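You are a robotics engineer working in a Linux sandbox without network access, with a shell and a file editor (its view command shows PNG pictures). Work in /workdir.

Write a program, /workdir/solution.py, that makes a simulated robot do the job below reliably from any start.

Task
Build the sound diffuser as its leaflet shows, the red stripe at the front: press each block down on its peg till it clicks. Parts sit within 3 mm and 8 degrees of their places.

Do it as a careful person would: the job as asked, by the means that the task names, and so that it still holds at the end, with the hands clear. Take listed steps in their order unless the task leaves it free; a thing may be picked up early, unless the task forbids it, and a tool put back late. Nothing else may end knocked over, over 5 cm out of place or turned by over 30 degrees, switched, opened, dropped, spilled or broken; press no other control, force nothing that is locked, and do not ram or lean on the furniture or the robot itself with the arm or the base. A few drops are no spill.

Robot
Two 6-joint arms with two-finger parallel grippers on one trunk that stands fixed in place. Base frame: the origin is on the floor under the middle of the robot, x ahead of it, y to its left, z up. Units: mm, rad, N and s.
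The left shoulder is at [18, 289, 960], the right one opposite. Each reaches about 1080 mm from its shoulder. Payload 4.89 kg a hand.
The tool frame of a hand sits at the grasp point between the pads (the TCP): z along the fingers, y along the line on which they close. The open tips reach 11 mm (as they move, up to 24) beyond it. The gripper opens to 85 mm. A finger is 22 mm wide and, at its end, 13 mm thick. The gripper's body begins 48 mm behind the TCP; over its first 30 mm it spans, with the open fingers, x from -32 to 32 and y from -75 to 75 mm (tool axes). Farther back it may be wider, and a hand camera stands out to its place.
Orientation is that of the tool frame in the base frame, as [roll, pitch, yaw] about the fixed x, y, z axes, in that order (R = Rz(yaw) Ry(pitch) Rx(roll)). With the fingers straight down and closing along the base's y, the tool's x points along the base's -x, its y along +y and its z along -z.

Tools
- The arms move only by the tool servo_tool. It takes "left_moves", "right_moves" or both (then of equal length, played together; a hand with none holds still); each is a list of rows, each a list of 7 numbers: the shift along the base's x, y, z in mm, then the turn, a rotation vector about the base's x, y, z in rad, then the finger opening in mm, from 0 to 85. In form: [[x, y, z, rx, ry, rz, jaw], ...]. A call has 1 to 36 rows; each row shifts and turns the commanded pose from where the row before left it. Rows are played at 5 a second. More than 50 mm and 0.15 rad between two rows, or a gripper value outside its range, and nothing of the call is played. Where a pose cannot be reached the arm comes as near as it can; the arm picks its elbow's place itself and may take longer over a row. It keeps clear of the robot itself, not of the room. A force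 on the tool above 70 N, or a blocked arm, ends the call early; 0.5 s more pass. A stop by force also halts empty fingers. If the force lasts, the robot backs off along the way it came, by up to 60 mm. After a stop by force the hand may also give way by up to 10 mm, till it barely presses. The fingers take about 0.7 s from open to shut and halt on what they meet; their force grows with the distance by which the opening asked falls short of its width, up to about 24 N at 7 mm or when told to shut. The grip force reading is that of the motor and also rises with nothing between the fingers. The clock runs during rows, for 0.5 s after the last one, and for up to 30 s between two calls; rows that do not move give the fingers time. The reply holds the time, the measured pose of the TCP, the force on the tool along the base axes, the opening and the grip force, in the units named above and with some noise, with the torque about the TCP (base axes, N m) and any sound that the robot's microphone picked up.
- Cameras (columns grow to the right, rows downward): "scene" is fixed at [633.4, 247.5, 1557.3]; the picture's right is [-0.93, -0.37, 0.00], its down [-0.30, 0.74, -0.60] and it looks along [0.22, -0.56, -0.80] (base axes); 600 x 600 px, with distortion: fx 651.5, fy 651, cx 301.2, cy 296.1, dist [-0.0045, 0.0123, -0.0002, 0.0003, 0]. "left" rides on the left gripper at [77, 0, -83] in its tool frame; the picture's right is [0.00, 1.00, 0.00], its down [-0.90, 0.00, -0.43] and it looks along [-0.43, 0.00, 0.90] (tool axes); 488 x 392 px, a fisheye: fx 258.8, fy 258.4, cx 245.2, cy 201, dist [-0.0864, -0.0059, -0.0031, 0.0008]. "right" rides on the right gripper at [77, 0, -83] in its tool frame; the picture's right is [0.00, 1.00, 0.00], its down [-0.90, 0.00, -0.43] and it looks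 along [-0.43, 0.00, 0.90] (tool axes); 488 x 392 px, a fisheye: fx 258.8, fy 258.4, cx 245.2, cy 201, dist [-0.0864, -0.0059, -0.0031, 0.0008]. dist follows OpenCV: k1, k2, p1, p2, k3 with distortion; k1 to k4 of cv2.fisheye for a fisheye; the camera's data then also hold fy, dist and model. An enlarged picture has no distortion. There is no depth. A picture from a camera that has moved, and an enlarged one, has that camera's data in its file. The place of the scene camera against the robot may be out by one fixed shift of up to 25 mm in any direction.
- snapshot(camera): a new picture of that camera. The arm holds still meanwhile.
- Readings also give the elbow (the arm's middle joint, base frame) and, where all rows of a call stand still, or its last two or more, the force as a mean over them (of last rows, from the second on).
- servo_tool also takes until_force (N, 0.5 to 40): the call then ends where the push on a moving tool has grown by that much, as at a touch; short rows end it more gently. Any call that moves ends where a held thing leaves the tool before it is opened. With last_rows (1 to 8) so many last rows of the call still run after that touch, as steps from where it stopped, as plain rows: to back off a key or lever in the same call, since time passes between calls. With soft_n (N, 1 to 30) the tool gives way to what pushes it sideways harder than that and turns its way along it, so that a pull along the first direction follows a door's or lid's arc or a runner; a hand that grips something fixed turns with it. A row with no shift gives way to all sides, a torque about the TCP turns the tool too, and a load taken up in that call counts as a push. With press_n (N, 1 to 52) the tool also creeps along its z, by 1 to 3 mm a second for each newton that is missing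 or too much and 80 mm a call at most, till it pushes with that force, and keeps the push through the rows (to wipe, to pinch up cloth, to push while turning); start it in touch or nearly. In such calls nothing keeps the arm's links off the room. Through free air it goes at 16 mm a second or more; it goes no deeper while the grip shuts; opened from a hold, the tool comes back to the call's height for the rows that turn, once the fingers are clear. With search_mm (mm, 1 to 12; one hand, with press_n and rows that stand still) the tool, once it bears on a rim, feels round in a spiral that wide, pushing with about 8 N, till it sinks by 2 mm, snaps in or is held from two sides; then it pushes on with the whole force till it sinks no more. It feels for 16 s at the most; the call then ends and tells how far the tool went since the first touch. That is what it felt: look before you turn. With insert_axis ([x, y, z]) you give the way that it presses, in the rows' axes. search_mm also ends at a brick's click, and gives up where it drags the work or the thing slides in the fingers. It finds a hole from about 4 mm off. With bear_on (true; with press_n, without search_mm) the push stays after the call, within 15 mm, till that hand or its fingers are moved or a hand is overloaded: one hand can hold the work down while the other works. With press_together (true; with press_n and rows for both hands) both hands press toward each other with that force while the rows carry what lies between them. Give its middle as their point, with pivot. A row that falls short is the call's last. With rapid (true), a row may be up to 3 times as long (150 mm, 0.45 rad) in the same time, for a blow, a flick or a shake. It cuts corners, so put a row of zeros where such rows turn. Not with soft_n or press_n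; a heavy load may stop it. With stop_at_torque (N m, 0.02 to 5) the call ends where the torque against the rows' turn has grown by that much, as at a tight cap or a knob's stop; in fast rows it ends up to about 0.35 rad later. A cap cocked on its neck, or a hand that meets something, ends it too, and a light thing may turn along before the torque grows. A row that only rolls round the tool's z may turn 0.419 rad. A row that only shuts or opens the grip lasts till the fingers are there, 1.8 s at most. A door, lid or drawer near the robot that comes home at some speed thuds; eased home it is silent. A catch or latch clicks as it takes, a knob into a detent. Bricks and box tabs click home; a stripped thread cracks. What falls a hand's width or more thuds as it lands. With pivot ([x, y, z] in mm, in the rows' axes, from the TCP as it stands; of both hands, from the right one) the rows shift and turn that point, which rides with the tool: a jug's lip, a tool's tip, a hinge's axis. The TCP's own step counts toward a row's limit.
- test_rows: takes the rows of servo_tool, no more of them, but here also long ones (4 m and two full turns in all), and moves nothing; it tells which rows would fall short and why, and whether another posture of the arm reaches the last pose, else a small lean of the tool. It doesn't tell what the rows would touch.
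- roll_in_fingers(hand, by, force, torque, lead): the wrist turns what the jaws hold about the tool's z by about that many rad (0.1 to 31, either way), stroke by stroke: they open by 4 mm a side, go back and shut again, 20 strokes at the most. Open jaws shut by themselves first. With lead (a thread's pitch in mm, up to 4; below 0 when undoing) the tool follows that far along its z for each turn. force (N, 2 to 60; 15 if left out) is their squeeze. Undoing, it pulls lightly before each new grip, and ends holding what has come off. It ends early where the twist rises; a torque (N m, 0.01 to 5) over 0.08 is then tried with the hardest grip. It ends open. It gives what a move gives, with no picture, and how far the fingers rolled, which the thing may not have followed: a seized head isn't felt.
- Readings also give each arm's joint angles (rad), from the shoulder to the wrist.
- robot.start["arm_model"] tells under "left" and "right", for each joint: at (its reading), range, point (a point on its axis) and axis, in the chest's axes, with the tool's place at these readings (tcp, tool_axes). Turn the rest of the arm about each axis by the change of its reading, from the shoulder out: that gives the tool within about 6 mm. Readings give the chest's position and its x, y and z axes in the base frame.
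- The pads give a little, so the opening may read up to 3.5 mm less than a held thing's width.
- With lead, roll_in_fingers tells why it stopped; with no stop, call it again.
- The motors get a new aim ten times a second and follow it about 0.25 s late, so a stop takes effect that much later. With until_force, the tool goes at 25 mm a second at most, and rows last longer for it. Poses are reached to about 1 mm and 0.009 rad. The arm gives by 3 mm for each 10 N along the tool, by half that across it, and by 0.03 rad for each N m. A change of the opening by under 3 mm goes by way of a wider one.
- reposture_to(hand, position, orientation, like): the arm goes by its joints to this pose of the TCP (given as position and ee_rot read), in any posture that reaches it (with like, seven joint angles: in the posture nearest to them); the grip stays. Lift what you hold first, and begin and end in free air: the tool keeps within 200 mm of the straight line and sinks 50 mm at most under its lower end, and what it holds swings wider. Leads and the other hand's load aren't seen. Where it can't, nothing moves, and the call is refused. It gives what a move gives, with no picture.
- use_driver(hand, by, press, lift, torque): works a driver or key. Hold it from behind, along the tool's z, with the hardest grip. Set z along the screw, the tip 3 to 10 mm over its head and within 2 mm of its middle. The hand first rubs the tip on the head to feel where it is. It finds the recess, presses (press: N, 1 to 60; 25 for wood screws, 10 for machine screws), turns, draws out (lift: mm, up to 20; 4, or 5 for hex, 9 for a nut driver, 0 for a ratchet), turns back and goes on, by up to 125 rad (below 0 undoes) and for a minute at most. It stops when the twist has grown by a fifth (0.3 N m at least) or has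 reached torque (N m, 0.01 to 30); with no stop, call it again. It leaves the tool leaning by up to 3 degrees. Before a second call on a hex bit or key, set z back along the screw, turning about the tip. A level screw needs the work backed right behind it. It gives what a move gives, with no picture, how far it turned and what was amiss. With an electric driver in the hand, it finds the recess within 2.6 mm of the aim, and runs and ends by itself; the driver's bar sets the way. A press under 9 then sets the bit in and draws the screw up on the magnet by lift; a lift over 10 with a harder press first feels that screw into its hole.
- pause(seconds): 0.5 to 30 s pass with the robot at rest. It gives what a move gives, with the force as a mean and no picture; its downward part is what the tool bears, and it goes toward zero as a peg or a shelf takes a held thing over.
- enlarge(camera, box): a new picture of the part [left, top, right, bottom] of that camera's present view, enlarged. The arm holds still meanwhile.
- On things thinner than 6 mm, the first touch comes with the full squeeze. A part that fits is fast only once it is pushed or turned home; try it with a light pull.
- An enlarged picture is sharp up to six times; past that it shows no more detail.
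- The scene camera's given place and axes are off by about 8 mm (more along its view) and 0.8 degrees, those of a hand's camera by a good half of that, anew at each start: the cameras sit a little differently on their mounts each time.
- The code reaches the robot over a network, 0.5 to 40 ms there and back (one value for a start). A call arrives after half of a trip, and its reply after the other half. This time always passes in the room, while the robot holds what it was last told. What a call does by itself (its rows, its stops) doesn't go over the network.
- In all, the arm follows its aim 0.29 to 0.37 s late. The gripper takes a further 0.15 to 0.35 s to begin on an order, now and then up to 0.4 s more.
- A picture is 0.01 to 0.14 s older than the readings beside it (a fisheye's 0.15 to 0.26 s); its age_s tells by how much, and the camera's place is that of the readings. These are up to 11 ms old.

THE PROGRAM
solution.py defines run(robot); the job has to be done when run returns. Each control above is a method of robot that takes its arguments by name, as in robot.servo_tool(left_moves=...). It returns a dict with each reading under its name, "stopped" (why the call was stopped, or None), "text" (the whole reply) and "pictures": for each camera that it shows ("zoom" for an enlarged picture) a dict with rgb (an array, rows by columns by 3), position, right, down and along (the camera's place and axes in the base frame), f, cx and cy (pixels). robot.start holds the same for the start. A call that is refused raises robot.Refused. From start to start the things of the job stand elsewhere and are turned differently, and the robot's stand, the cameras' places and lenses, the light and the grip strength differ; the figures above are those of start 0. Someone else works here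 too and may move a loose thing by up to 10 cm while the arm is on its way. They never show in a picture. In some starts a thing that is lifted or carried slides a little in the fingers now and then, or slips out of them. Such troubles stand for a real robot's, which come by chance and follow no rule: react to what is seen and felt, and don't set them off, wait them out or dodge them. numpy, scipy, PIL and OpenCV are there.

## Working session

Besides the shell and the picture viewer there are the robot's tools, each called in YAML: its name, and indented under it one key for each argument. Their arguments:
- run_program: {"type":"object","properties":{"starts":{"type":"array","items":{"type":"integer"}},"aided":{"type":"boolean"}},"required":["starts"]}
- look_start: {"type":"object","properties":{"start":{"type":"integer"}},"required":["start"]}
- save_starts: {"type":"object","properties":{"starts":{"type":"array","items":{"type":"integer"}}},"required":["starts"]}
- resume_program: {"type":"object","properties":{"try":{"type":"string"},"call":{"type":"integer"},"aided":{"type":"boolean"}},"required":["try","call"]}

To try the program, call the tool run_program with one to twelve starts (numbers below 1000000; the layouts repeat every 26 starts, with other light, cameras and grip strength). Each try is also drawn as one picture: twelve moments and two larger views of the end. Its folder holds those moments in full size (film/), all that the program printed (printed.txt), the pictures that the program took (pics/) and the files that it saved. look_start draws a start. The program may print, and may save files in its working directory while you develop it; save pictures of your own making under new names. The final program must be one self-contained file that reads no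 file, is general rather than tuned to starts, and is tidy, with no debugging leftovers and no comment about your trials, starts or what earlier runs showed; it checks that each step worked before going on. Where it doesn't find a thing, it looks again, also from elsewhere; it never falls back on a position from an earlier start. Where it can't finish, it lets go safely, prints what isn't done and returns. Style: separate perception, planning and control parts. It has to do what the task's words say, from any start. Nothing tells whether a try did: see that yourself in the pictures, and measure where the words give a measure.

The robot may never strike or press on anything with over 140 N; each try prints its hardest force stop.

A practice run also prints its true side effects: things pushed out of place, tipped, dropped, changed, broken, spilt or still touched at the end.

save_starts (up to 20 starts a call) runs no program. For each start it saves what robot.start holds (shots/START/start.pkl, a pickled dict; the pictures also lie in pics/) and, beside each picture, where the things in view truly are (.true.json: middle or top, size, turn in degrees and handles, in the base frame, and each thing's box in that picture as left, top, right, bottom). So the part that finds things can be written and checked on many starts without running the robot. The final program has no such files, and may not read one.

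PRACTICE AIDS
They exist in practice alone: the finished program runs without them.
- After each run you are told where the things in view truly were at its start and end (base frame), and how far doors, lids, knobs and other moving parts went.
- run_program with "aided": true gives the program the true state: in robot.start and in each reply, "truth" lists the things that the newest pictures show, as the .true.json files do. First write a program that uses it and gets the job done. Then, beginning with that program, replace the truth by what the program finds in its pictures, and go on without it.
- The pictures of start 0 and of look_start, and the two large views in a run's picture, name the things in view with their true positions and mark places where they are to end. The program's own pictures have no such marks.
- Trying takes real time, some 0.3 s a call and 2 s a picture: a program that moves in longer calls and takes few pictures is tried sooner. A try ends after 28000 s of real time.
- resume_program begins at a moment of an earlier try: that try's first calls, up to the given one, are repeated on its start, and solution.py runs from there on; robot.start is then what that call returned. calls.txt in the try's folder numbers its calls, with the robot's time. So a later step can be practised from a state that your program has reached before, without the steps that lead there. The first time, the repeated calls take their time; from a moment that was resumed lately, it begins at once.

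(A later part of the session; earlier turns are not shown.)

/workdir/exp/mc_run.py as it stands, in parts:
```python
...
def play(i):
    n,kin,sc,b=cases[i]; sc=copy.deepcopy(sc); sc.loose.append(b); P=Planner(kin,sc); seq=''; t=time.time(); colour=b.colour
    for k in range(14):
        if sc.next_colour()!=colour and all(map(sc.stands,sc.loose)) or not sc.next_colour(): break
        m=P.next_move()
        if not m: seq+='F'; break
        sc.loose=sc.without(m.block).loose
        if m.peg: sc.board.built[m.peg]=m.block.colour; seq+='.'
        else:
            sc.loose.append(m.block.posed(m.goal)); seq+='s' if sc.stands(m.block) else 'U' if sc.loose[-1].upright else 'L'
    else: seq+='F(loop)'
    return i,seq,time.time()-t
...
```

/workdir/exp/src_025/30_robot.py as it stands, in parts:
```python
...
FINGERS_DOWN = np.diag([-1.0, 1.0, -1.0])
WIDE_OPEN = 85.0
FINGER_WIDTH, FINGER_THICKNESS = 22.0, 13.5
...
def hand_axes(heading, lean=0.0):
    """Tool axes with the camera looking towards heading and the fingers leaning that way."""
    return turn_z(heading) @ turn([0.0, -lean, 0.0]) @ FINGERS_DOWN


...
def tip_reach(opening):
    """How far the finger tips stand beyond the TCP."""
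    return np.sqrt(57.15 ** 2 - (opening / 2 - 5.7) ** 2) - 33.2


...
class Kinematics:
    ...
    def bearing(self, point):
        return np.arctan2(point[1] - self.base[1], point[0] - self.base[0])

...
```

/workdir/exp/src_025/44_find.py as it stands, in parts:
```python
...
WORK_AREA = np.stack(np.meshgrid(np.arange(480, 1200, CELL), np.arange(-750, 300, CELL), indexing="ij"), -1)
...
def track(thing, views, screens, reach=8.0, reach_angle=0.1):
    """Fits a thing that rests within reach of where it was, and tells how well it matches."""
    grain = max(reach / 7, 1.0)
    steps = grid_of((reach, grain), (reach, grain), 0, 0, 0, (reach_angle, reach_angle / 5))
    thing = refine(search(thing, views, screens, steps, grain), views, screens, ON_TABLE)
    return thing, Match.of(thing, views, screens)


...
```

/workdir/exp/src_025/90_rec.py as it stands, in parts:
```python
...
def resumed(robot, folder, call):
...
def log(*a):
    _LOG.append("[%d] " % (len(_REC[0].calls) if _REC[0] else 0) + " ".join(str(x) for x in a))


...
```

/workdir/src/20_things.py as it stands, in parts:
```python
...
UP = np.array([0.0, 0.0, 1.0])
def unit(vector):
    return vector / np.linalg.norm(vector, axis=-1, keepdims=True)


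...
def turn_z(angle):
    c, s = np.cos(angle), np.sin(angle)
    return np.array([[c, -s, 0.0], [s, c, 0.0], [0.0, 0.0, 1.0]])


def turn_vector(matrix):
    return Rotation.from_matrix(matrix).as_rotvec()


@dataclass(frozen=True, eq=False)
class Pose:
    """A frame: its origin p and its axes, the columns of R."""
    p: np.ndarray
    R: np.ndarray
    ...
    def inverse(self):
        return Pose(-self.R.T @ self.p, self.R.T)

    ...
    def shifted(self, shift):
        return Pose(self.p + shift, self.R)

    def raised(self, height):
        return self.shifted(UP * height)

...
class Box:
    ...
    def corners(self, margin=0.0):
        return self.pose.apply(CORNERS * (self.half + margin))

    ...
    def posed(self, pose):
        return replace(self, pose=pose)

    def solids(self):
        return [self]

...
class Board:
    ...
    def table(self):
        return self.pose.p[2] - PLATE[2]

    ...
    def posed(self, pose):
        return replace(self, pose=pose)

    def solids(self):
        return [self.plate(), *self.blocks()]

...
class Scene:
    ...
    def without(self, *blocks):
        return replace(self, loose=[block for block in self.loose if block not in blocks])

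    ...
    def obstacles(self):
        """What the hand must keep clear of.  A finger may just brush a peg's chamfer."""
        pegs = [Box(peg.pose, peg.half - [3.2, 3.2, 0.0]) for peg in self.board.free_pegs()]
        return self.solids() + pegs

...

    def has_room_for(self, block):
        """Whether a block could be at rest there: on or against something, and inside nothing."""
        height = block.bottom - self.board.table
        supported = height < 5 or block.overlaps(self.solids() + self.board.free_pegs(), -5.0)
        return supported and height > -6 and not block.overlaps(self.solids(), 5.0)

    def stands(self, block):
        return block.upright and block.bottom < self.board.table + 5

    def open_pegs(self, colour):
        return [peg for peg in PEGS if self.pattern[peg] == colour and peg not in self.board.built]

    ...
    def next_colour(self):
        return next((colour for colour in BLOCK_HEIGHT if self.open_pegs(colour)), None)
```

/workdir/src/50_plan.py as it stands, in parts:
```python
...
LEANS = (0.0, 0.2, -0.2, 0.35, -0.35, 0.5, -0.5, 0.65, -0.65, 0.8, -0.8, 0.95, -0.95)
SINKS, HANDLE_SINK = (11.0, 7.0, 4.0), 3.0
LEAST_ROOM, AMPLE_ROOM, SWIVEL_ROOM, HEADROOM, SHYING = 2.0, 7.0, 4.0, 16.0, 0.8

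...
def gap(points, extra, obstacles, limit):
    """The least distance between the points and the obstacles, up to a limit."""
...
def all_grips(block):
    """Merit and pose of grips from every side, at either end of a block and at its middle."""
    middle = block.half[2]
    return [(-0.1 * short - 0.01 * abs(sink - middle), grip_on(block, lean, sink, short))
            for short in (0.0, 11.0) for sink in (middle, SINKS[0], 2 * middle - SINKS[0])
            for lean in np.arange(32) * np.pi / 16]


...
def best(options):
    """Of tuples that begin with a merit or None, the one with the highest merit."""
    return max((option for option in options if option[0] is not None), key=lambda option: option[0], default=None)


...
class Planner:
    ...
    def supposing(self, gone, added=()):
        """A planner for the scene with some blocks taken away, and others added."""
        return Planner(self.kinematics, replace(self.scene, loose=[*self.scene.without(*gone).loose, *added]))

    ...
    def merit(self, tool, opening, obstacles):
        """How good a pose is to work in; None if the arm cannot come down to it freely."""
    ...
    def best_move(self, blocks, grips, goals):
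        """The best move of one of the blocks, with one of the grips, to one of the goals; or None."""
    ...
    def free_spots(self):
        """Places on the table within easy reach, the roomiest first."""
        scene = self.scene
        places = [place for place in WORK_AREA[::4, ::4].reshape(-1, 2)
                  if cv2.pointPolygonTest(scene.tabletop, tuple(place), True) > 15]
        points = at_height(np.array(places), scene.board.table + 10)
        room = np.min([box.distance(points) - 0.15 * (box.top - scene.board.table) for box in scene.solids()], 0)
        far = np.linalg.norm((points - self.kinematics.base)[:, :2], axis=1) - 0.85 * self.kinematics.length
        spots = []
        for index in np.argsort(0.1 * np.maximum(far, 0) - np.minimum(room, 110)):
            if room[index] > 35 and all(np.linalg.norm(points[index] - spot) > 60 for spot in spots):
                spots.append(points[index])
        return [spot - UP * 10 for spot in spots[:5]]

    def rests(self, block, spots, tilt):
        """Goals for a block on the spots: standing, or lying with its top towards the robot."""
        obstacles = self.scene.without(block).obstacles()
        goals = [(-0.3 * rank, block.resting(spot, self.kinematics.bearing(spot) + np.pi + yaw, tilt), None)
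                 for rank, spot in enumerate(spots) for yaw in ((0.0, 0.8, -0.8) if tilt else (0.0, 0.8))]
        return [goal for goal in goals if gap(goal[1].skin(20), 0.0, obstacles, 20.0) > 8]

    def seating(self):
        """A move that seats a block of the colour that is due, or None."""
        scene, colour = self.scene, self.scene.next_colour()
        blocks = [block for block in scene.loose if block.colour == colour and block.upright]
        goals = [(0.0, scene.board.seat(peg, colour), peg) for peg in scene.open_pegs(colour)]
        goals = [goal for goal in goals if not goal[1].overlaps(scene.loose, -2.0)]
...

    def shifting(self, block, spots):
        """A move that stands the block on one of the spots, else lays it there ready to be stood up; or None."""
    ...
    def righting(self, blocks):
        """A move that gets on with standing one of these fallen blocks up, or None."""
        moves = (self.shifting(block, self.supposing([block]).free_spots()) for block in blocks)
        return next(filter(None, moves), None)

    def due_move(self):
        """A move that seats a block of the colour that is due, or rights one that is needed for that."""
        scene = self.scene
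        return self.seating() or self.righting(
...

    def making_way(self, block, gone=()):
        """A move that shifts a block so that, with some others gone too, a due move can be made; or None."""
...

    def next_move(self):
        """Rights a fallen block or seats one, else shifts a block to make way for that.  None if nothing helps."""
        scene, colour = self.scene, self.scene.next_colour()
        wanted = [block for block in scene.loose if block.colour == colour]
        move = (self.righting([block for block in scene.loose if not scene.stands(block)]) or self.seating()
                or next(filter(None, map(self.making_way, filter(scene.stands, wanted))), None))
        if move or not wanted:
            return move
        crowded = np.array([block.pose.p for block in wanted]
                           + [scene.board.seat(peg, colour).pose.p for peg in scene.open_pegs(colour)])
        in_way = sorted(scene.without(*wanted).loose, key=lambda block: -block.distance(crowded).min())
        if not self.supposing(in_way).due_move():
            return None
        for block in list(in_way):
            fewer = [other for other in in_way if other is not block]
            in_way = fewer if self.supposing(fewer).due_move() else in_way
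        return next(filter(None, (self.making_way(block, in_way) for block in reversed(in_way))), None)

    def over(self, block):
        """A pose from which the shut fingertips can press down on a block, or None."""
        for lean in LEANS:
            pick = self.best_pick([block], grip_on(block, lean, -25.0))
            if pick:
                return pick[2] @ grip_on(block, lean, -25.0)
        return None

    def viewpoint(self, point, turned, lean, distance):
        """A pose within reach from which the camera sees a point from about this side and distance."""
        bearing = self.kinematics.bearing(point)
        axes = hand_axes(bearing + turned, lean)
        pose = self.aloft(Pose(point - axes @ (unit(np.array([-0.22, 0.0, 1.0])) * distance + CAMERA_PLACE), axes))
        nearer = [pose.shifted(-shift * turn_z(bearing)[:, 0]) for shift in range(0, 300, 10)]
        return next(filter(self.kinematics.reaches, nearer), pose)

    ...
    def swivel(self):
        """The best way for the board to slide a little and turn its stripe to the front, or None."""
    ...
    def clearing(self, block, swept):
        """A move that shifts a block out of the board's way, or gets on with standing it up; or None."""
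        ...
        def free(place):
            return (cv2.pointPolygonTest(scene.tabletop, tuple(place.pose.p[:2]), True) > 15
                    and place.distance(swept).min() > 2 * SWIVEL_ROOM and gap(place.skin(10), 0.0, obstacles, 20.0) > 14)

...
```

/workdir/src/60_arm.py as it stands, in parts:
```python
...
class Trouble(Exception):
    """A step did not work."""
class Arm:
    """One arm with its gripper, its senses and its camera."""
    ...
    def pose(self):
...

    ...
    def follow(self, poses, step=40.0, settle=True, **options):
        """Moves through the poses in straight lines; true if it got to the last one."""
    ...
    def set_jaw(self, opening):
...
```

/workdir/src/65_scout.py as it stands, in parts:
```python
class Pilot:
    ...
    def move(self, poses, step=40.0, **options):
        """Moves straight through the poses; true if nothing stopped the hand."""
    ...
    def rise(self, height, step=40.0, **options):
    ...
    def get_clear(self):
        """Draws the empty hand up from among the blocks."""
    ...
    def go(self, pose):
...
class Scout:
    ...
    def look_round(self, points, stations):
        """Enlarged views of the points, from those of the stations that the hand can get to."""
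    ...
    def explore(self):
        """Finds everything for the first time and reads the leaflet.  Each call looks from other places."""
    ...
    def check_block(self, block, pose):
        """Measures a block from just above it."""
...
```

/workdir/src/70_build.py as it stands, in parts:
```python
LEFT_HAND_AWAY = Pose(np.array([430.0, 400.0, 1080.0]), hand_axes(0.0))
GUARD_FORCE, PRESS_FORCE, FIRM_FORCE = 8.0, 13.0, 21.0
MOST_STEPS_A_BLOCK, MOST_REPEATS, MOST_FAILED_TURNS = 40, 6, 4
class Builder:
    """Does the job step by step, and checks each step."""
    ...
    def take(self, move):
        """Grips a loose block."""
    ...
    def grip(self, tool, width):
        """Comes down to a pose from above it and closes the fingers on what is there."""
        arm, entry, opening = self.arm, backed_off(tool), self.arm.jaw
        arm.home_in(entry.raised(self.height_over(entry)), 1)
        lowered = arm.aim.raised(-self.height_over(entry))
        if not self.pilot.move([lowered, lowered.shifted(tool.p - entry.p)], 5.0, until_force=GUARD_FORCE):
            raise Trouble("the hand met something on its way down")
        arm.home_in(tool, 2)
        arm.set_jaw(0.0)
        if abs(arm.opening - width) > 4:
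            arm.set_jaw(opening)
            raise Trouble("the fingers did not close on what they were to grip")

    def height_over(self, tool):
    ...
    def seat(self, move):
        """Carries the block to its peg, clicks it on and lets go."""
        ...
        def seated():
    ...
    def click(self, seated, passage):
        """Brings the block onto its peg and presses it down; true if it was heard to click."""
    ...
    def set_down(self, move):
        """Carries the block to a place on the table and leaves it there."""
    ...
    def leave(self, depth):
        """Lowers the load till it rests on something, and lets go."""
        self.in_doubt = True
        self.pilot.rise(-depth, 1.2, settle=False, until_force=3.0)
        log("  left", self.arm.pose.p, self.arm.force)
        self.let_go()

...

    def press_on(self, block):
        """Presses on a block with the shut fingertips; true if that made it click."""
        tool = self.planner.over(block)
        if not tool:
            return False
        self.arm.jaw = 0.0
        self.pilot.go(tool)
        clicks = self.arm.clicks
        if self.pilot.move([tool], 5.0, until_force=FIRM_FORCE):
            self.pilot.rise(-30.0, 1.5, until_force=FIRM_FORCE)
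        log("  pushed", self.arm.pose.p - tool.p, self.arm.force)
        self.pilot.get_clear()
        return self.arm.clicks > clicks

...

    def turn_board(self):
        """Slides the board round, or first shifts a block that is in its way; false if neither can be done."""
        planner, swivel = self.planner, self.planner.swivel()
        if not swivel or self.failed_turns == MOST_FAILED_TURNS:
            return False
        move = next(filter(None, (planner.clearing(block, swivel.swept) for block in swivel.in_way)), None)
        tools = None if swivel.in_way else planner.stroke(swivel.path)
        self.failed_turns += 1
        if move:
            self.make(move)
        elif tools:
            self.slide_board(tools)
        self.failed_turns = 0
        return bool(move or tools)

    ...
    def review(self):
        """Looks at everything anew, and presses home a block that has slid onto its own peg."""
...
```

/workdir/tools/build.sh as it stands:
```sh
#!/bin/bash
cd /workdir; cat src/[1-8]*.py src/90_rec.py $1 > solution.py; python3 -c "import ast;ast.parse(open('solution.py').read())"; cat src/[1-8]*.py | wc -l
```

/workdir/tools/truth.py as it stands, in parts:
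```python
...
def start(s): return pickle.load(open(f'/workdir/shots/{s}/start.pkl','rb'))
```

View /workdir/view/mc.png

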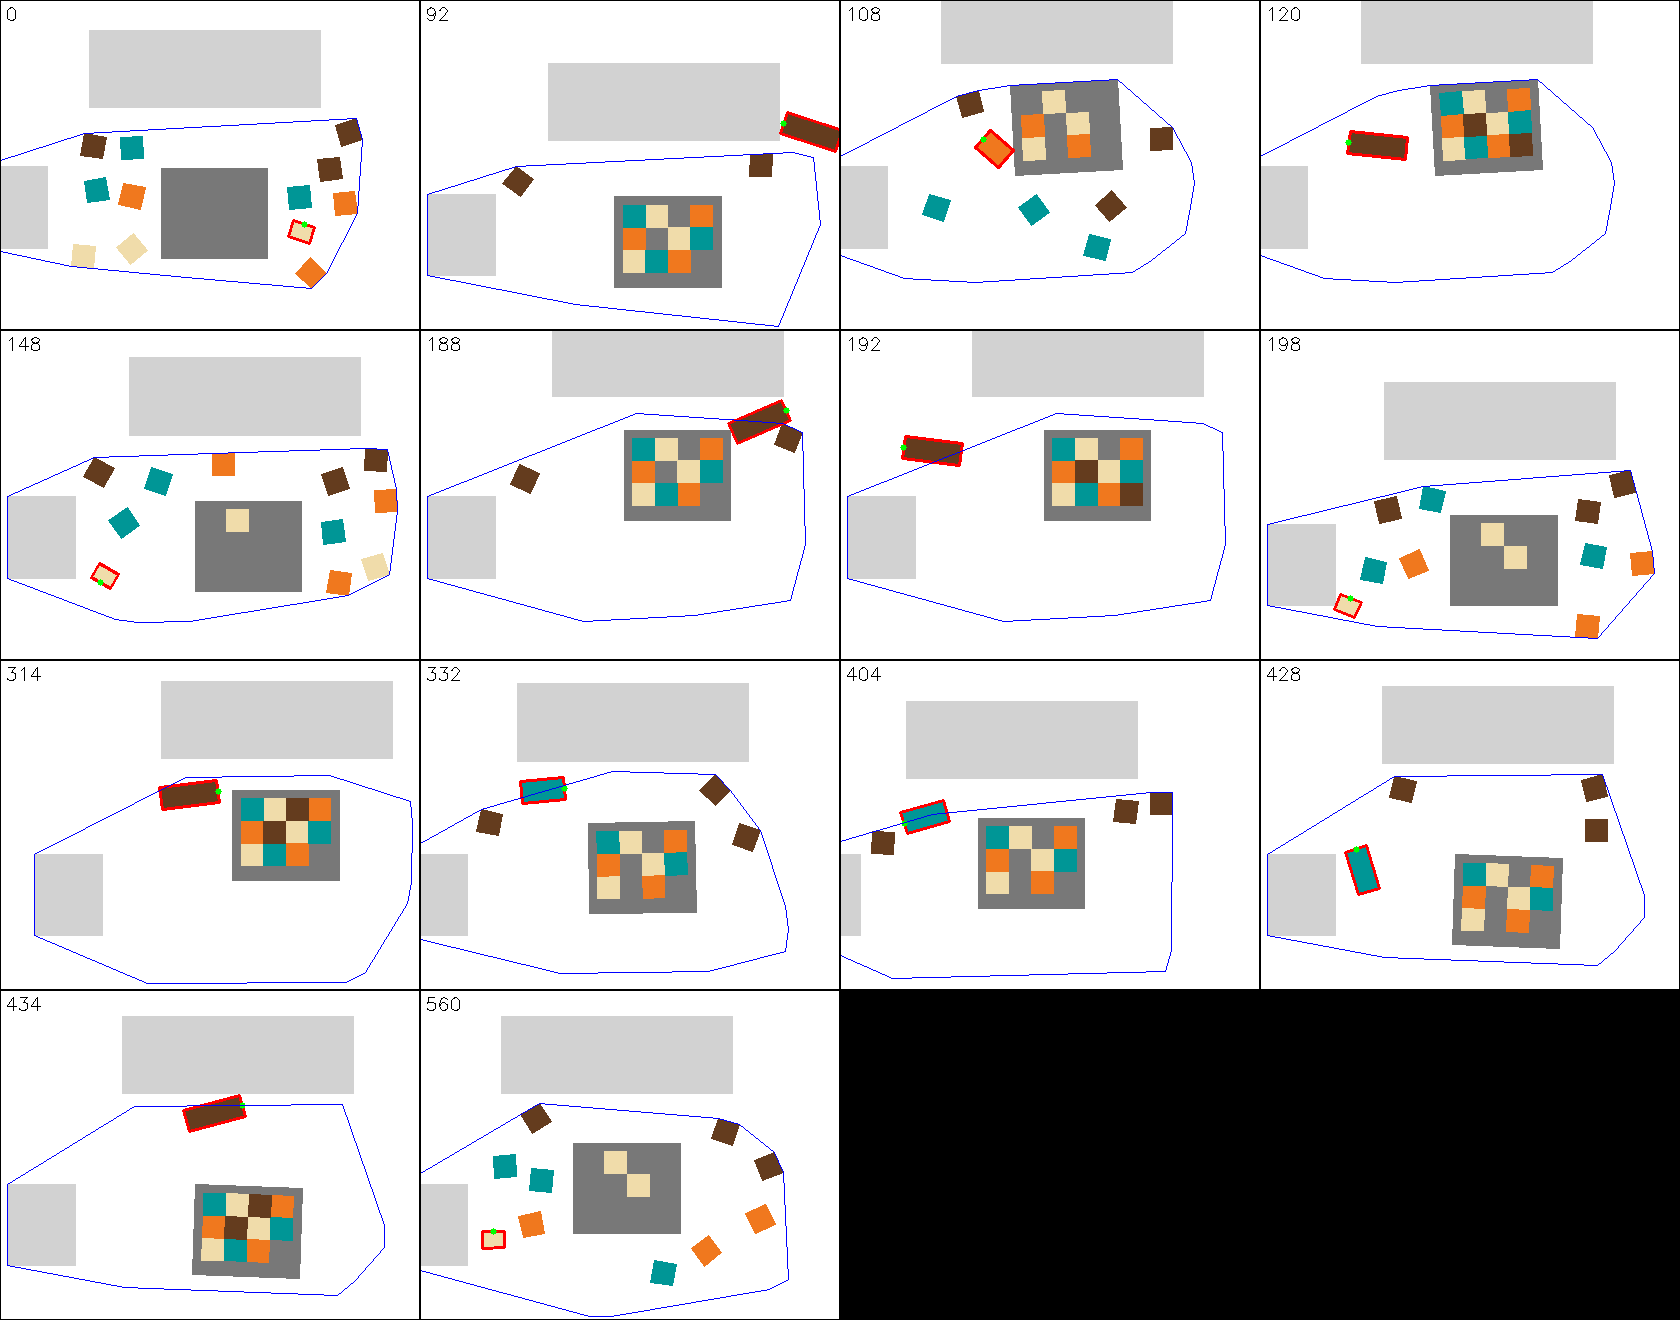

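```bash
cd /workdir && cat > exp/x9.py <<'E'
def experiment(robot):
    b=resumed(robot,'026_start24',321); arm,sc,P=b.arm,b.scene,b.planner
    for shift,force,lean in (([-50,-5,0],4,0.5),([-40,0,0],2,0.2),([0,40,0],4,0.0),([-40,0,0],8,0.0)):
        shift=np.array(shift,float)
        blk=[k for k in sc.loose if k.colour=='teal'][0]
        axes=hand_axes(arm.kinematics.bearing(blk.pose.p),lean)
        tool=Pose(np.append(blk.pose.p[:2],blk.top)-axes@[11*np.sign(lean),0,tip_reach(0.)],axes)
        print('merit',P.merit(tool,0.,sc.without(blk).obstacles()))
        arm.jaw=0.; b.pilot.go(tool)
        b.pilot.move([tool.raised(8)],5.,until_force=8.)
        b.pilot.rise(-16,1.2,until_force=3.)
        print('touch',arm.pose.p-tool.p,arm.force)
        p0=arm.pose.p
        arm.follow([arm.aim.shifted(shift)],4.,settle=False,press_n=force,insert_axis=[0,0,-1])
        print('end',arm.pose.p-p0,arm.force,arm.reading['stopped'],arm.reading.get('heard'))
        arm.aim=arm.pose
        b.pilot.get_clear()
        v=b.scout.look_round(blk.corners(60),[(0.,0.4,260)])
        fits=[track(blk.posed(blk.pose.shifted(s*shift)),v,sc.without(blk).solids(),20.,0.5) for s in (0,.5,1)]
        new,m=max(fits,key=lambda f:f[1].merit); print('block moved',new.pose.p-blk.pose.p,'turn',turn_vector(new.pose.R@blk.pose.R.T),m)
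        sc.loose=sc.without(blk).loose+[new]
E
tools/build.sh exp/x9.py
```

```text
1999
```

resume_program:
  try: "026_start24"
  call: 321

```text
start 24: the program crashed; ended at 623 s after 16 calls; force stops 0; side effects: tile teal on the floor; picture: runs/027_start24/film.png
truly, at the start (base frame, mm): grey diffuser board middle [931.0, -257.0, 756.0], turned 101.0 degrees; cream diffuser block middle [702.0, -129.0, 755.0], turned -121.0 degrees; cream diffuser block middle [685.0, -486.0, 755.0], turned -72.0 degrees; cream diffuser block middle [777.0, -94.0, 755.0], turned -113.0 degrees; orange diffuser block middle [735.0, -394.0, 767.0], turned -71.0 degrees; orange diffuser block middle [775.0, -215.0, 767.0], turned -6.0 degrees; orange diffuser block middle [837.0, -482.0, 767.0], turned -170.0 degrees; teal diffuser block middle [911.0, 3.0, 780.0], turned -61.0 degrees; teal diffuser block middle [742.0, -322.0, 780.0], turned -20.0 degrees; teal diffuser block middle [816.0, -22.0, 780.0], turned -76.0 degrees; brown diffuser block middle [908.0, -493.0, 792.0], turned -105.0 degrees; brown diffuser block middle [1013.0, -52.0, 792.0], turned -68.0 degrees; brown diffuser block middle [899.0, -427.0, 792.0], turned -102.0 degrees; address label middle [792.0, 125.0, 815.0], turned -90.0 degrees; label feeder middle [836.0, 125.0, 777.0], turned -90.0 degrees; teal mailer right inner wall middle [803.0, 261.0, 741.0], turned to 0.0 degrees (shut 90.0, open 0.0)
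truly, at the end (base frame, mm): grey diffuser board middle [934.0, -257.0, 756.0], turned -114.0 degrees; cream diffuser block middle [702.0, -129.0, 755.0], turned -121.0 degrees; cream diffuser block middle [684.0, -485.0, 755.0], turned -72.0 degrees; cream diffuser block middle [777.0, -94.0, 755.0], turned -113.0 degrees; orange diffuser block middle [735.0, -394.0, 767.0], turned -71.0 degrees; orange diffuser block middle [775.0, -215.0, 767.0], turned -6.0 degrees; orange diffuser block middle [842.0, -453.0, 767.0], turned -177.0 degrees; teal diffuser block middle [906.0, 3.0, 780.0], turned -73.0 degrees; teal diffuser block middle [1051.0, -686.0, 20.0], turned 155.0 degrees; teal diffuser block middle [816.0, -22.0, 780.0], turned -76.0 degrees; brown diffuser block middle [932.0, -490.0, 792.0], turned -72.0 degrees; brown diffuser block middle [1013.0, -52.0, 792.0], turned -68.0 degrees; brown diffuser block middle [850.0, -367.0, 771.0], turned 170.0 degrees; address label middle [792.0, 125.0, 815.0], turned -90.0 degrees; label feeder middle [836.0, 125.0, 777.0], turned -90.0 degrees; diffuser leaflet middle [1184.0, -246.0, 873.0], turned -97.0 degrees
truly, parts that move: teal mailer right inner wall turns from 90 (shut) to 0 (open) degrees: 0 at the start, 0 to 0 on the way, 0 at the end; teal mailer front wall turns from 90 (shut) to 0 (open) degrees: 0 at the start, 0 to 0 on the way, 0 at the end
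merit -1.8535775379966055
touch [   0.   -364.36   -7.55] [-0.04  0.23 -0.18]
end [-48.8  -6.1 -14.1] [1.6 0.4 4.2] None None
block moved [-6.64 13.94  0.  ] turn [0.   0.   0.08] M(0.36 0.00 126)
merit None
touch [ 0.46  0.34 -8.49] [ 0.14  0.04 -0.11]
end [-40.1  -0.2  -8.3] [ 0.9  0.4 -0.7] None None
block moved [-43.64  19.78   0.  ] turn [ 0.   -0.    0.52] M(0.20 0.07 126)
merit None
Traceback (most recent call last):
  File "solution.py", line 2068, in run
    globals().get("experiment", _run)(rec)
    ~~~~~~~~~~~~~~~~~~~~~~~~~~~~~~~~~^^^^^
  File "solution.py", line 2085, in experiment
    arm.jaw=0.; b.pilot.go(tool)
                ~~~~~~~~~~^^^^^^
  File "solution.py", line 1541, in go
    raise Trouble("there is no free way for the arm")
sol.Trouble: there is no free way for the arm
```

```bash
cd /workdir && python3 - <<'E'
def sub(f,a,b):
    s=open(f).read(); assert s.count(a)==1,(f,a,s.count(a)); open(f,'w').write(s.replace(a,b))
P='src/50_plan.py'
s=open(P).read()
i,j=s.index("    def over(self, block)"),s.index("    def viewpoint(")
s=s[:i]+'''    def fingertips_on(self, block, shift=np.zeros(3)):
        """The best pose for the shut fingertips to rest on a block's top and go along with it, or None."""
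        obstacles = [box for box in self.scene.obstacles() if not box.pose.near(block.pose)]
        top, options = block.pose.p + UP / (np.abs(block.pose.R[2]) / block.half).max(), []
        for turned, lean in itertools.product(np.arange(8) * np.pi / 4, LEANS):
            axes = hand_axes(self.scene.board.pose.yaw + turned, lean)
            tool = Pose(top - axes @ [np.sign(lean) * FINGER_WIDTH / 2, 0.0, tip_reach(SHUT)], axes)
            merits = [self.merit(tool.shifted(share * shift), SHUT, obstacles) for share in (0.0, 0.5, 1.0)]
            options += [] if None in merits else [(min(merits), tool)]
        return best(options)[1] if options else None

    def dragging(self, block):
        """A move that draws a fallen block under the shut fingertips to where it can be gripped, or None."""
        scene, obstacles, skin = self.scene, self.scene.without(block).obstacles(), block.skin(10)
        least = gap(skin, 0.0, obstacles, 8.0) - 0.5

        def serves(shift):
            place = block.posed(block.pose.shifted(shift))
            return (scene.inland(place.pose.p) > min(scene.inland(block.pose.p), TABLE_MARGIN)
                    and self.supposing([block], [place]).righting([place]))

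        for distance, turned in itertools.product(DRAG_DISTANCES, DRAG_TURNS):
            shift = -distance * turn_z(self.kinematics.bearing(block.pose.p) + turned)[:, 0]
            swept = np.vstack([skin + share * shift for share in np.linspace(0, 1, 25)])
            tool = self.fingertips_on(block, shift) if gap(swept, 0.0, obstacles, 8.0) > least else None
            if tool and serves(0.7 * shift) and serves(shift):
                return Move(block.pose.inverse() @ tool, block.pose.shifted(shift), None, block, block.pose, SHUT)
        return None

'''+s[j:]
i,j=s.index("    def next_move(self)"),s.index("    def fingertips_on(")
s=s[:i]+'''    def uncrowding(self, wanted):
        """A move that shifts one of the fewest other blocks that keep a due move from being made, or None."""
        scene, colour = self.scene, self.scene.next_colour()
        crowded = np.array([block.pose.p for block in wanted]
                           + [scene.board.seat(peg, colour).pose.p for peg in scene.open_pegs(colour)])
        in_way = sorted(scene.without(*wanted).loose, key=lambda block: -block.distance(crowded).min())
        if not self.supposing(in_way).due_move():
            return None
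        for block in list(in_way):
            fewer = [other for other in in_way if other is not block]
            in_way = fewer if self.supposing(fewer).due_move() else in_way
        return first(self.making_way(block, in_way) for block in reversed(in_way))

    def next_move(self):
        """Rights a fallen block or seats one, else shifts a block to make way for that.  None if nothing helps."""
        scene = self.scene
        wanted = [block for block in scene.loose if block.colour == scene.next_colour()]
        fallen = [block for block in scene.loose if not scene.stands(block)]
        return (self.righting(fallen) or self.seating()
                or first(self.making_way(block) for block in wanted if scene.stands(block))
                or self.uncrowding(wanted)
                or first(self.dragging(block) for block in fallen if np.abs(block.pose.R[2]).max() > 0.9))

'''+s[j:]
open(P,'w').write(s)
sub(P,'''@dataclass
class Move:
    """One block's way: how it is held, the poses in which it is left and taken, and its peg if it is seated."""
''','''def first(options):
    """The first option that is not None."""
    return next(filter(None, options), None)


@dataclass
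class Move:
    """One block's way: how it is held, the poses in which it is left and taken, and its peg if it is seated.

    The fingers come to it with this opening; if they come shut, they drag it.
    """
''')
sub(P,'''        moves = (self.shifting(block, self.supposing([block]).free_spots()) for block in blocks)
        return next(filter(None, moves), None)
''','''        return first(self.shifting(block, self.supposing([block]).free_spots()) for block in blocks)
''')
sub(P,'''LEAST_ROOM, AMPLE_ROOM''','''DRAG_DISTANCES, DRAG_TURNS = (50.0, 90.0, 130.0, 170.0), sorted(np.arange(-7, 9) * np.pi / 8, key=abs)
TABLE_MARGIN = 15.0
LEAST_ROOM, AMPLE_ROOM''')
sub(P,'''        places = [place for place in WORK_AREA[::4, ::4].reshape(-1, 2)
                  if cv2.pointPolygonTest(scene.tabletop, tuple(place), True) > 15]
''','''        places = [place for place in WORK_AREA[::4, ::4].reshape(-1, 2) if scene.inland(place) > TABLE_MARGIN]
''')
sub(P,"cv2.pointPolygonTest(scene.tabletop, tuple(place.pose.p[:2]), True) > 15","scene.inland(place.pose.p) > TABLE_MARGIN")
sub('src/20_things.py','''    def has_room_for(self, block):''','''    def inland(self, place):
        """How far a place lies inside the area that is sure to be table."""
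        return cv2.pointPolygonTest(self.tabletop, (float(place[0]), float(place[1])), True)

    def has_room_for(self, block):''')
sub('src/30_robot.py',"WIDE_OPEN = 85.0","SHUT, WIDE_OPEN = 0.0, 85.0")
B='src/70_build.py'
s=open(B).read()
i,j=s.index("    def press_on(self"),s.index("    def turn_board(")
s=s[:i]+'''    def touch(self, tool, force):
        """Comes down on a block's top with the shut fingertips, till they press with this force."""
        near = tool.raised(12.0)
        if self.pilot.move([tool.raised(self.height_over(tool)), near], 5.0, until_force=force):
            self.pilot.rise(-16.0 - 0.5 * force, 1.5, until_force=force)
        log("  pushed", self.arm.pose.p - tool.p, self.arm.force)

    def press_on(self, block):
        """Presses a block down with the shut fingertips; true if that made it click."""
        tool, clicks = self.planner.fingertips_on(block), self.arm.clicks
        if tool:
            self.arm.jaw = SHUT
            self.pilot.go(tool)
            self.touch(tool, FIRM_FORCE)
            self.pilot.get_clear()
        return self.arm.clicks > clicks

    def drag(self, move):
        """Draws a block over the table under the shut fingertips."""
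        arm = self.arm
        arm.jaw = SHUT
        self.pilot.go(move.start @ move.grip)
        tool = self.scout.check_block(move.block, move.start).pose @ move.grip
        self.touch(tool, LIGHT_FORCE)
        if abs(self.height_over(tool)) > 8:
            raise Trouble("the fingertips did not meet the block's top")
        self.in_doubt = True
        end = arm.aim.shifted(move.goal.p - move.start.p)
        arm.follow([end], 4.0, settle=False, press_n=DRAG_FORCE, insert_axis=[0.0, 0.0, -1.0])
        log("  dragged", move.goal.p - move.start.p, arm.pose.p - end.p, arm.force)
        arm.aim = arm.pose
        self.pilot.get_clear()

    def make(self, move):
        self.scene.tried += [move.start @ move.grip, move.goal @ move.grip]
        if move.opening == SHUT:
            self.drag(move)
        elif move.peg:
            self.take(move)
            self.seat(move)
        else:
            self.take(move)
            self.set_down(move)
        self.scene.tried = []

'''+s[j:]
open(B,'w').write(s)
sub(B,"GUARD_FORCE, PRESS_FORCE, FIRM_FORCE = 8.0, 13.0, 21.0","LIGHT_FORCE, DRAG_FORCE, GUARD_FORCE, PRESS_FORCE, FIRM_FORCE = 3.0, 4.0, 8.0, 13.0, 21.0")
sub(B,"until_force=3.0","until_force=LIGHT_FORCE")
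sub(B,"arm.set_jaw(0.0)","arm.set_jaw(SHUT)")
sub(B,"next(filter(None, (planner.clearing(block, swivel.swept) for block in swivel.in_way)), None)","first(planner.clearing(block, swivel.swept) for block in swivel.in_way)")
E
grep -n "\bfirst\b" src/*.py | grep -v '"""' | cut -c1-140
cat > exp/x9.py <<'E'
def experiment(robot):
    global DRAG_FORCE
    b=Builder(robot); arm,sc,P=b.arm,b.scene,b.planner
    Arm(robot,"left").follow([LEFT_HAND_AWAY],settle=False)
    b.scout.explore()
    for colour in ('teal','cream'):
        blocks=[k for k in sc.loose if k.colour==colour]
        m=first(P.best_move([k],all_grips(k),P.rests(k,P.supposing([k]).free_spots(),np.pi/2)) for k in blocks)
        if not m: print('cannot lay',colour); continue
        b.make(m); b.review()
        for force in (4.,2.,8.):
            DRAG_FORCE=force
            blk=[k for k in sc.loose if k.colour==colour and not k.upright][0]
            obstacles=sc.without(blk).obstacles(); opts=[]
            for a in np.arange(16)*np.pi/8:
                shift=45*turn_z(a)[:,0]
                if sc.inland(blk.pose.p+shift)>10 and gap(np.vstack([blk.skin(10)+s*shift for s in (.2,.4,.6,.8,1)]),0.,obstacles,8.)>6:
                    tool=P.fingertips_on(blk,shift)
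                    if tool: opts.append((-abs(unit(shift)@blk.pose.R[:,2]),shift,tool))
            if not opts: print('no way'); break
            _,shift,tool=best(opts)
            if force==2.:
                axes=hand_axes(arm.kinematics.bearing(blk.pose.p),0.5)
                t2=Pose(np.append(blk.pose.p[:2],blk.top)-axes@[11,0,tip_reach(0.)],axes)
                if all(P.merit(t2.shifted(s*shift),0.,obstacles) is not None for s in (0,1)): tool=t2
            b.make(Move(blk.pose.inverse()@tool,blk.pose.shifted(shift),None,blk,blk.pose,SHUT)); b.review()
            new=min([k for k in sc.loose if k.colour==colour],key=lambda k:np.linalg.norm(k.pose.p-blk.pose.p))
            print(colour,force,'tilt %.2f'%np.arccos(min(1,-tool.R[2,2])),'asked',shift,'moved',new.pose.p-blk.pose.p,'axis',blk.pose.R[:,2],new.pose.R[:,2])
E
tools/build.sh exp/x9.py
```

```text
src/20_things.py:149:        for axis, first, second in itertools.product(range(3), (-1, 1), (-1, 1)):
src/20_things.py:150:            a, b = first * axes[axis - 1], second * axes[axis - 2]
src/20_things.py:251:        for first, second in itertools.permutations(places, 2):
src/20_things.py:252:            x, y, _ = second - first
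src/20_things.py:254:                yield Box(self.pose @ flat_pose(*(first + second)[:2] / 2, half[2], np.arctan2(-x, y)), half)
src/30_robot.py:99:        first, last = unwrapped(start), unwrapped(end)
src/30_robot.py:100:        lean = turn_z(-first) @ start.R
src/30_robot.py:102:        angle = np.hypot(last - first, np.linalg.norm(change))
src/30_robot.py:105:                     turn_z(first + t * (last - first)) @ turn(t * change) @ lean)
src/40_view.py:21:        # A fisheye's centre is counted from the first pixel's corner, not from its middle.
src/50_plan.py:65:def first(options):
src/50_plan.py:215:        return first(self.shifting(block, self.supposing([block]).free_spots()) for block in blocks)
src/50_plan.py:243:        return first(self.making_way(block, in_way) for block in reversed(in_way))
src/50_plan.py:251:                or first(self.making_way(block) for block in wanted if scene.stands(block))
src/50_plan.py:253:                or first(self.dragging(block) for block in fallen if np.abs(block.pose.R[2]).max() > 0.9))
src/60_arm.py:58:        for first in range(0, len(rows), self.MOST_ROWS):
src/60_arm.py:59:            moves = [[float(value) for value in row] for row in rows[first:first + self.MOST_ROWS]]
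src/70_build.py:200:        move = first(planner.clearing(block, swivel.swept) for block in swivel.in_way)
2059
```

```bash
cd /workdir && sed -i 's/\bfirst(/first_of(/g' src/50_plan.py src/70_build.py exp/x9.py && tools/build.sh exp/x9.py && sed -i "s/seq+='s' if sc.stands(m.block) else/seq+='D' if m.opening==0 else 's' if sc.stands(m.block) else/" exp/mc_run.py && export OMP_NUM_THREADS=1 OPENBLAS_NUM_THREADS=1 && time python3 exp/mc_run.py "[92, 108, 120, 148, 188, 192, 198, 314, 332, 404, 428, 434, 560]"
```

```text
2059
0 of 13 [] [('DLU', 10), ('DU', 2), ('DLLU', 1)] worst 41
real	2m16.810s
user	4m0.659s
sys	0m0.338s
```

run_program:
  starts: [2,14,24]

```text
start 2: the program ran to its end; ended at 518 s after 222 calls; force stops 0; side effects: none; picture: runs/028_start2/film.png
truly, at the start (base frame, mm): grey diffuser board middle [736.0, -362.0, 756.0], turned -11.0 degrees; cream diffuser block middle [709.0, -195.0, 755.0], turned 17.0 degrees; cream diffuser block middle [638.0, -566.0, 755.0], turned -93.0 degrees; cream diffuser block middle [686.0, -88.0, 755.0], turned -112.0 degrees; orange diffuser block middle [703.0, -510.0, 767.0], turned -94.0 degrees; orange diffuser block middle [822.0, -199.0, 767.0], turned -52.0 degrees; orange diffuser block middle [765.0, -545.0, 767.0], turned 89.0 degrees; teal diffuser block middle [754.0, -124.0, 780.0], turned -95.0 degrees; teal diffuser block middle [891.0, -443.0, 780.0], turned 166.0 degrees; teal diffuser block middle [900.0, -182.0, 780.0], turned -108.0 degrees; brown diffuser block middle [857.0, -584.0, 792.0], turned -101.0 degrees; brown diffuser block middle [846.0, -77.0, 792.0], turned -100.0 degrees; brown diffuser block middle [881.0, -514.0, 792.0], turned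 -101.0 degrees; address label middle [742.0, 25.0, 815.0], turned -90.0 degrees; label feeder middle [786.0, 25.0, 777.0], turned -90.0 degrees; teal mailer right inner wall middle [753.0, 161.0, 741.0], turned to 0.0 degrees (shut 90.0, open 0.0)
truly, at the end (base frame, mm): grey diffuser board middle [736.0, -362.0, 756.0], turned -11.0 degrees; cream diffuser block middle [695.0, -230.0, 760.0], turned 110.0 degrees; cream diffuser block middle [638.0, -566.0, 755.0], turned -93.0 degrees; cream diffuser block middle [686.0, -88.0, 755.0], turned -112.0 degrees; orange diffuser block middle [703.0, -510.0, 767.0], turned -94.0 degrees; orange diffuser block middle [822.0, -199.0, 767.0], turned -52.0 degrees; orange diffuser block middle [765.0, -545.0, 767.0], turned 89.0 degrees; teal diffuser block middle [637.0, -461.0, 760.0], turned 82.0 degrees; teal diffuser block middle [891.0, -443.0, 780.0], turned 166.0 degrees; teal diffuser block middle [900.0, -182.0, 780.0], turned -108.0 degrees; brown diffuser block middle [857.0, -584.0, 792.0], turned -101.0 degrees; brown diffuser block middle [846.0, -77.0, 792.0], turned -100.0 degrees; brown diffuser block middle [881.0, -514.0, 792.0], turned -101.0 degrees; address label middle [742.0, 25.0, 815.0], turned -90.0 degrees; label feeder middle [786.0, 25.0, 777.0], turned -90.0 degrees; teal mailer right inner wall middle [753.0, 161.0, 741.0], turned to 0.0 degrees (shut 90.0, open 0.0)
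truly, parts that move: teal mailer right inner wall turns from 90 (shut) to 0 (open) degrees: 0 at the start, 0 to 0 on the way, 0 at the end; teal mailer front wall turns from 90 (shut) to 0 (open) degrees: 0 at the start, 0 to 0 on the way, 0 at the end; teal mailer left front ear turns from 90 (shut) to 0 (open) degrees: -0 at the start, -0 to -0 on the way, -0 at the end; teal mailer right front ear turns from 90 (shut) to 0 (open) degrees: -0 at the start, -0 to -0 on the way, -0 at the end
teal 4.0 tilt 0.00 asked [ 0. 45.  0.] moved [ 1.17 38.82  0.  ] axis [-0.99  0.13  0.  ] [-0.99  0.15  0.  ]
no way
cream 4.0 tilt 0.00 asked [ 17.22 -41.57   0.  ] moved [ 13.92 -28.07   0.  ] axis [-0.94 -0.35  0.  ] [-0.94 -0.35 -0.  ]
cream 2.0 tilt 0.50 asked [-17.22  41.57   0.  ] moved [-8.5  22.62  0.  ] axis [-0.94 -0.35 -0.  ] [-0.94 -0.35 -0.  ]
cream 8.0 tilt 0.00 asked [ 17.22 -41.57   0.  ] moved [ 17.06 -38.88   0.  ] axis [-0.94 -0.35 -0.  ] [-0.93 -0.36 -0.  ]

start 14: the program ran to its end; ended at 459 s after 198 calls; force stops 0; side effects: none; picture: runs/028_start14/film.png
truly, at the start (base frame, mm): grey diffuser board middle [822.0, -319.0, 756.0], turned 176.0 degrees; cream diffuser block middle [685.0, -189.0, 755.0], turned -80.0 degrees; cream diffuser block middle [632.0, -459.0, 755.0], turned -92.0 degrees; cream diffuser block middle [752.0, -120.0, 755.0], turned -119.0 degrees; orange diffuser block middle [730.0, -489.0, 767.0], turned -77.0 degrees; orange diffuser block middle [677.0, -310.0, 767.0], turned -76.0 degrees; orange diffuser block middle [886.0, -520.0, 767.0], turned -170.0 degrees; teal diffuser block middle [818.0, -108.0, 780.0], turned -95.0 degrees; teal diffuser block middle [808.0, -511.0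, 780.0], turned -129.0 degrees; teal diffuser block middle [848.0, -191.0, 780.0], turned -81.0 degrees; brown diffuser block middle [862.0, -591.0, 792.0], turned -67.0 degrees; brown diffuser block middle [891.0, -115.0, 792.0], turned -21.0 degrees; brown diffuser block middle [911.0, -460.0, 792.0], turned -89.0 degrees; address label middle [742.0, 25.0, 815.0], turned -90.0 degrees; label feeder middle [786.0, 25.0, 777.0], turned -90.0 degrees; teal mailer right inner wall middle [753.0, 161.0, 741.0], turned to 0.0 degrees (shut 90.0, open 0.0)
truly, at the end (base frame, mm): grey diffuser board middle [822.0, -319.0, 756.0], turned 176.0 degrees; cream diffuser block middle [685.0, -189.0, 755.0], turned -80.0 degrees; cream diffuser block middle [632.0, -459.0, 755.0], turned -92.0 degrees; cream diffuser block middle [717.0, -142.0, 760.0], turned -155.0 degrees; orange diffuser block middle [730.0, -489.0, 767.0], turned -77.0 degrees; orange diffuser block middle [677.0, -310.0, 767.0], turned -76.0 degrees; orange diffuser block middle [886.0, -520.0, 767.0], turned -170.0 degrees; teal diffuser block middle [818.0, -108.0, 780.0], turned -95.0 degrees; teal diffuser block middle [663.0, -391.0, 760.0], turned 93.0 degrees; teal diffuser block middle [848.0, -191.0, 780.0], turned -81.0 degrees; brown diffuser block middle [862.0, -591.0, 792.0], turned -67.0 degrees; brown diffuser block middle [891.0, -115.0, 792.0], turned -21.0 degrees; brown diffuser block middle [911.0, -460.0, 792.0], turned -89.0 degrees; address label middle [742.0, 25.0, 815.0], turned -90.0 degrees; label feeder middle [786.0, 25.0, 777.0], turned -90.0 degrees; teal mailer right inner wall middle [753.0, 161.0, 741.0], turned to 0.0 degrees (shut 90.0, open 0.0)
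truly, parts that move: teal mailer right inner wall turns from 90 (shut) to 0 (open) degrees: 0 at the start, 0 to 0 on the way, 0 at the end; teal mailer front wall turns from 90 (shut) to 0 (open) degrees: 0 at the start, 0 to 0 on the way, 0 at the end; teal mailer left front ear turns from 90 (shut) to 0 (open) degrees: -0 at the start, -0 to -0 on the way, -0 at the end; teal mailer right front ear turns from 90 (shut) to 0 (open) degrees: -0 at the start, -0 to -0 on the way, -0 at the end
no way
cream 4.0 tilt 0.00 asked [ 17.22 -41.57   0.  ] moved [ 13.92 -33.12   0.  ] axis [-0.9  -0.43  0.  ] [-0.9  -0.44 -0.  ]
cream 2.0 tilt 0.50 asked [-17.22  41.57   0.  ] moved [-11.2   31.34   0.  ] axis [-0.9  -0.44 -0.  ] [-0.91 -0.41 -0.  ]
cream 8.0 tilt 0.00 asked [ 17.22 -41.57   0.  ] moved [ 17.26 -38.75   0.  ] axis [-0.91 -0.41 -0.  ] [-0.91 -0.42 -0.  ]

start 24: the program ran to its end; ended at 610 s after 269 calls; force stops 0; side effects: none; picture: runs/028_start24/film.png
truly, at the start (base frame, mm): grey diffuser board middle [931.0, -257.0, 756.0], turned 101.0 degrees; cream diffuser block middle [702.0, -129.0, 755.0], turned -121.0 degrees; cream diffuser block middle [685.0, -486.0, 755.0], turned -72.0 degrees; cream diffuser block middle [777.0, -94.0, 755.0], turned -113.0 degrees; orange diffuser block middle [735.0, -394.0, 767.0], turned -71.0 degrees; orange diffuser block middle [775.0, -215.0, 767.0], turned -6.0 degrees; orange diffuser block middle [837.0, -482.0, 767.0], turned -170.0 degrees; teal diffuser block middle [911.0, 3.0, 780.0], turned -61.0 degrees; teal diffuser block middle [742.0, -322.0, 780.0], turned -20.0 degrees; teal diffuser block middle [816.0, -22.0, 780.0], turned -76.0 degrees; brown diffuser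 block middle [908.0, -493.0, 792.0], turned -105.0 degrees; brown diffuser block middle [1013.0, -52.0, 792.0], turned -68.0 degrees; brown diffuser block middle [899.0, -427.0, 792.0], turned -102.0 degrees; address label middle [792.0, 125.0, 815.0], turned -90.0 degrees; label feeder middle [836.0, 125.0, 777.0], turned -90.0 degrees; teal mailer right inner wall middle [803.0, 261.0, 741.0], turned to 0.0 degrees (shut 90.0, open 0.0)
truly, at the end (base frame, mm): grey diffuser board middle [931.0, -257.0, 756.0], turned 101.0 degrees; cream diffuser block middle [702.0, -129.0, 755.0], turned -121.0 degrees; cream diffuser block middle [685.0, -486.0, 755.0], turned -72.0 degrees; cream diffuser block middle [722.0, -42.0, 760.0], turned -103.0 degrees; orange diffuser block middle [735.0, -394.0, 767.0], turned -71.0 degrees; orange diffuser block middle [775.0, -215.0, 767.0], turned -6.0 degrees; orange diffuser block middle [837.0, -482.0, 767.0], turned -170.0 degrees; teal diffuser block middle [911.0, 3.0, 780.0], turned -61.0 degrees; teal diffuser block middle [688.0, -266.0, 760.0], turned 102.0 degrees; teal diffuser block middle [816.0, -22.0, 780.0], turned -76.0 degrees; brown diffuser block middle [908.0, -493.0, 792.0], turned -105.0 degrees; brown diffuser block middle [1013.0, -52.0, 792.0], turned -68.0 degrees; brown diffuser block middle [899.0, -427.0, 792.0], turned -102.0 degrees; address label middle [792.0, 125.0, 815.0], turned -90.0 degrees; label feeder middle [836.0, 125.0, 777.0], turned -90.0 degrees; teal mailer right inner wall middle [803.0, 261.0, 741.0], turned to 0.0 degrees (shut 90.0, open 0.0)
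truly, parts that move: teal mailer right inner wall turns from 90 (shut) to 0 (open) degrees: 0 at the start, 0 to 0 on the way, 0 at the end; teal mailer front wall turns from 90 (shut) to 0 (open) degrees: 0 at the start, 0 to 0 on the way, 0 at the end
teal 4.0 tilt 0.00 asked [ 0. 45.  0.] moved [ 2.08 35.91  0.  ] axis [-0.98 -0.19  0.  ] [-0.98 -0.19 -0.  ]
teal 2.0 tilt 0.50 asked [ 0. 45.  0.] moved [ 0.   36.56  0.  ] axis [-0.98 -0.19 -0.  ] [-0.98 -0.19 -0.  ]
teal 8.0 tilt 0.00 asked [ -0. -45.   0.] moved [  1.36 -44.28   0.  ] axis [-0.98 -0.19 -0.  ] [-0.98 -0.2  -0.  ]
cream 4.0 tilt 0.00 asked [ 41.57 -17.22   0.  ] moved [ 36.55 -13.22   0.  ] axis [-0.22 -0.97  0.  ] [-0.23 -0.97 -0.  ]
cream 2.0 tilt 0.50 asked [ 41.57 -17.22   0.  ] moved [ 7.58 -3.17  0.  ] axis [-0.23 -0.97 -0.  ] [-0.21 -0.98 -0.  ]
cream 8.0 tilt 0.00 asked [-41.57  17.22   0.  ] moved [-38.61  15.84   0.  ] axis [-0.21 -0.98 -0.  ] [-0.22 -0.98 -0.  ]
```

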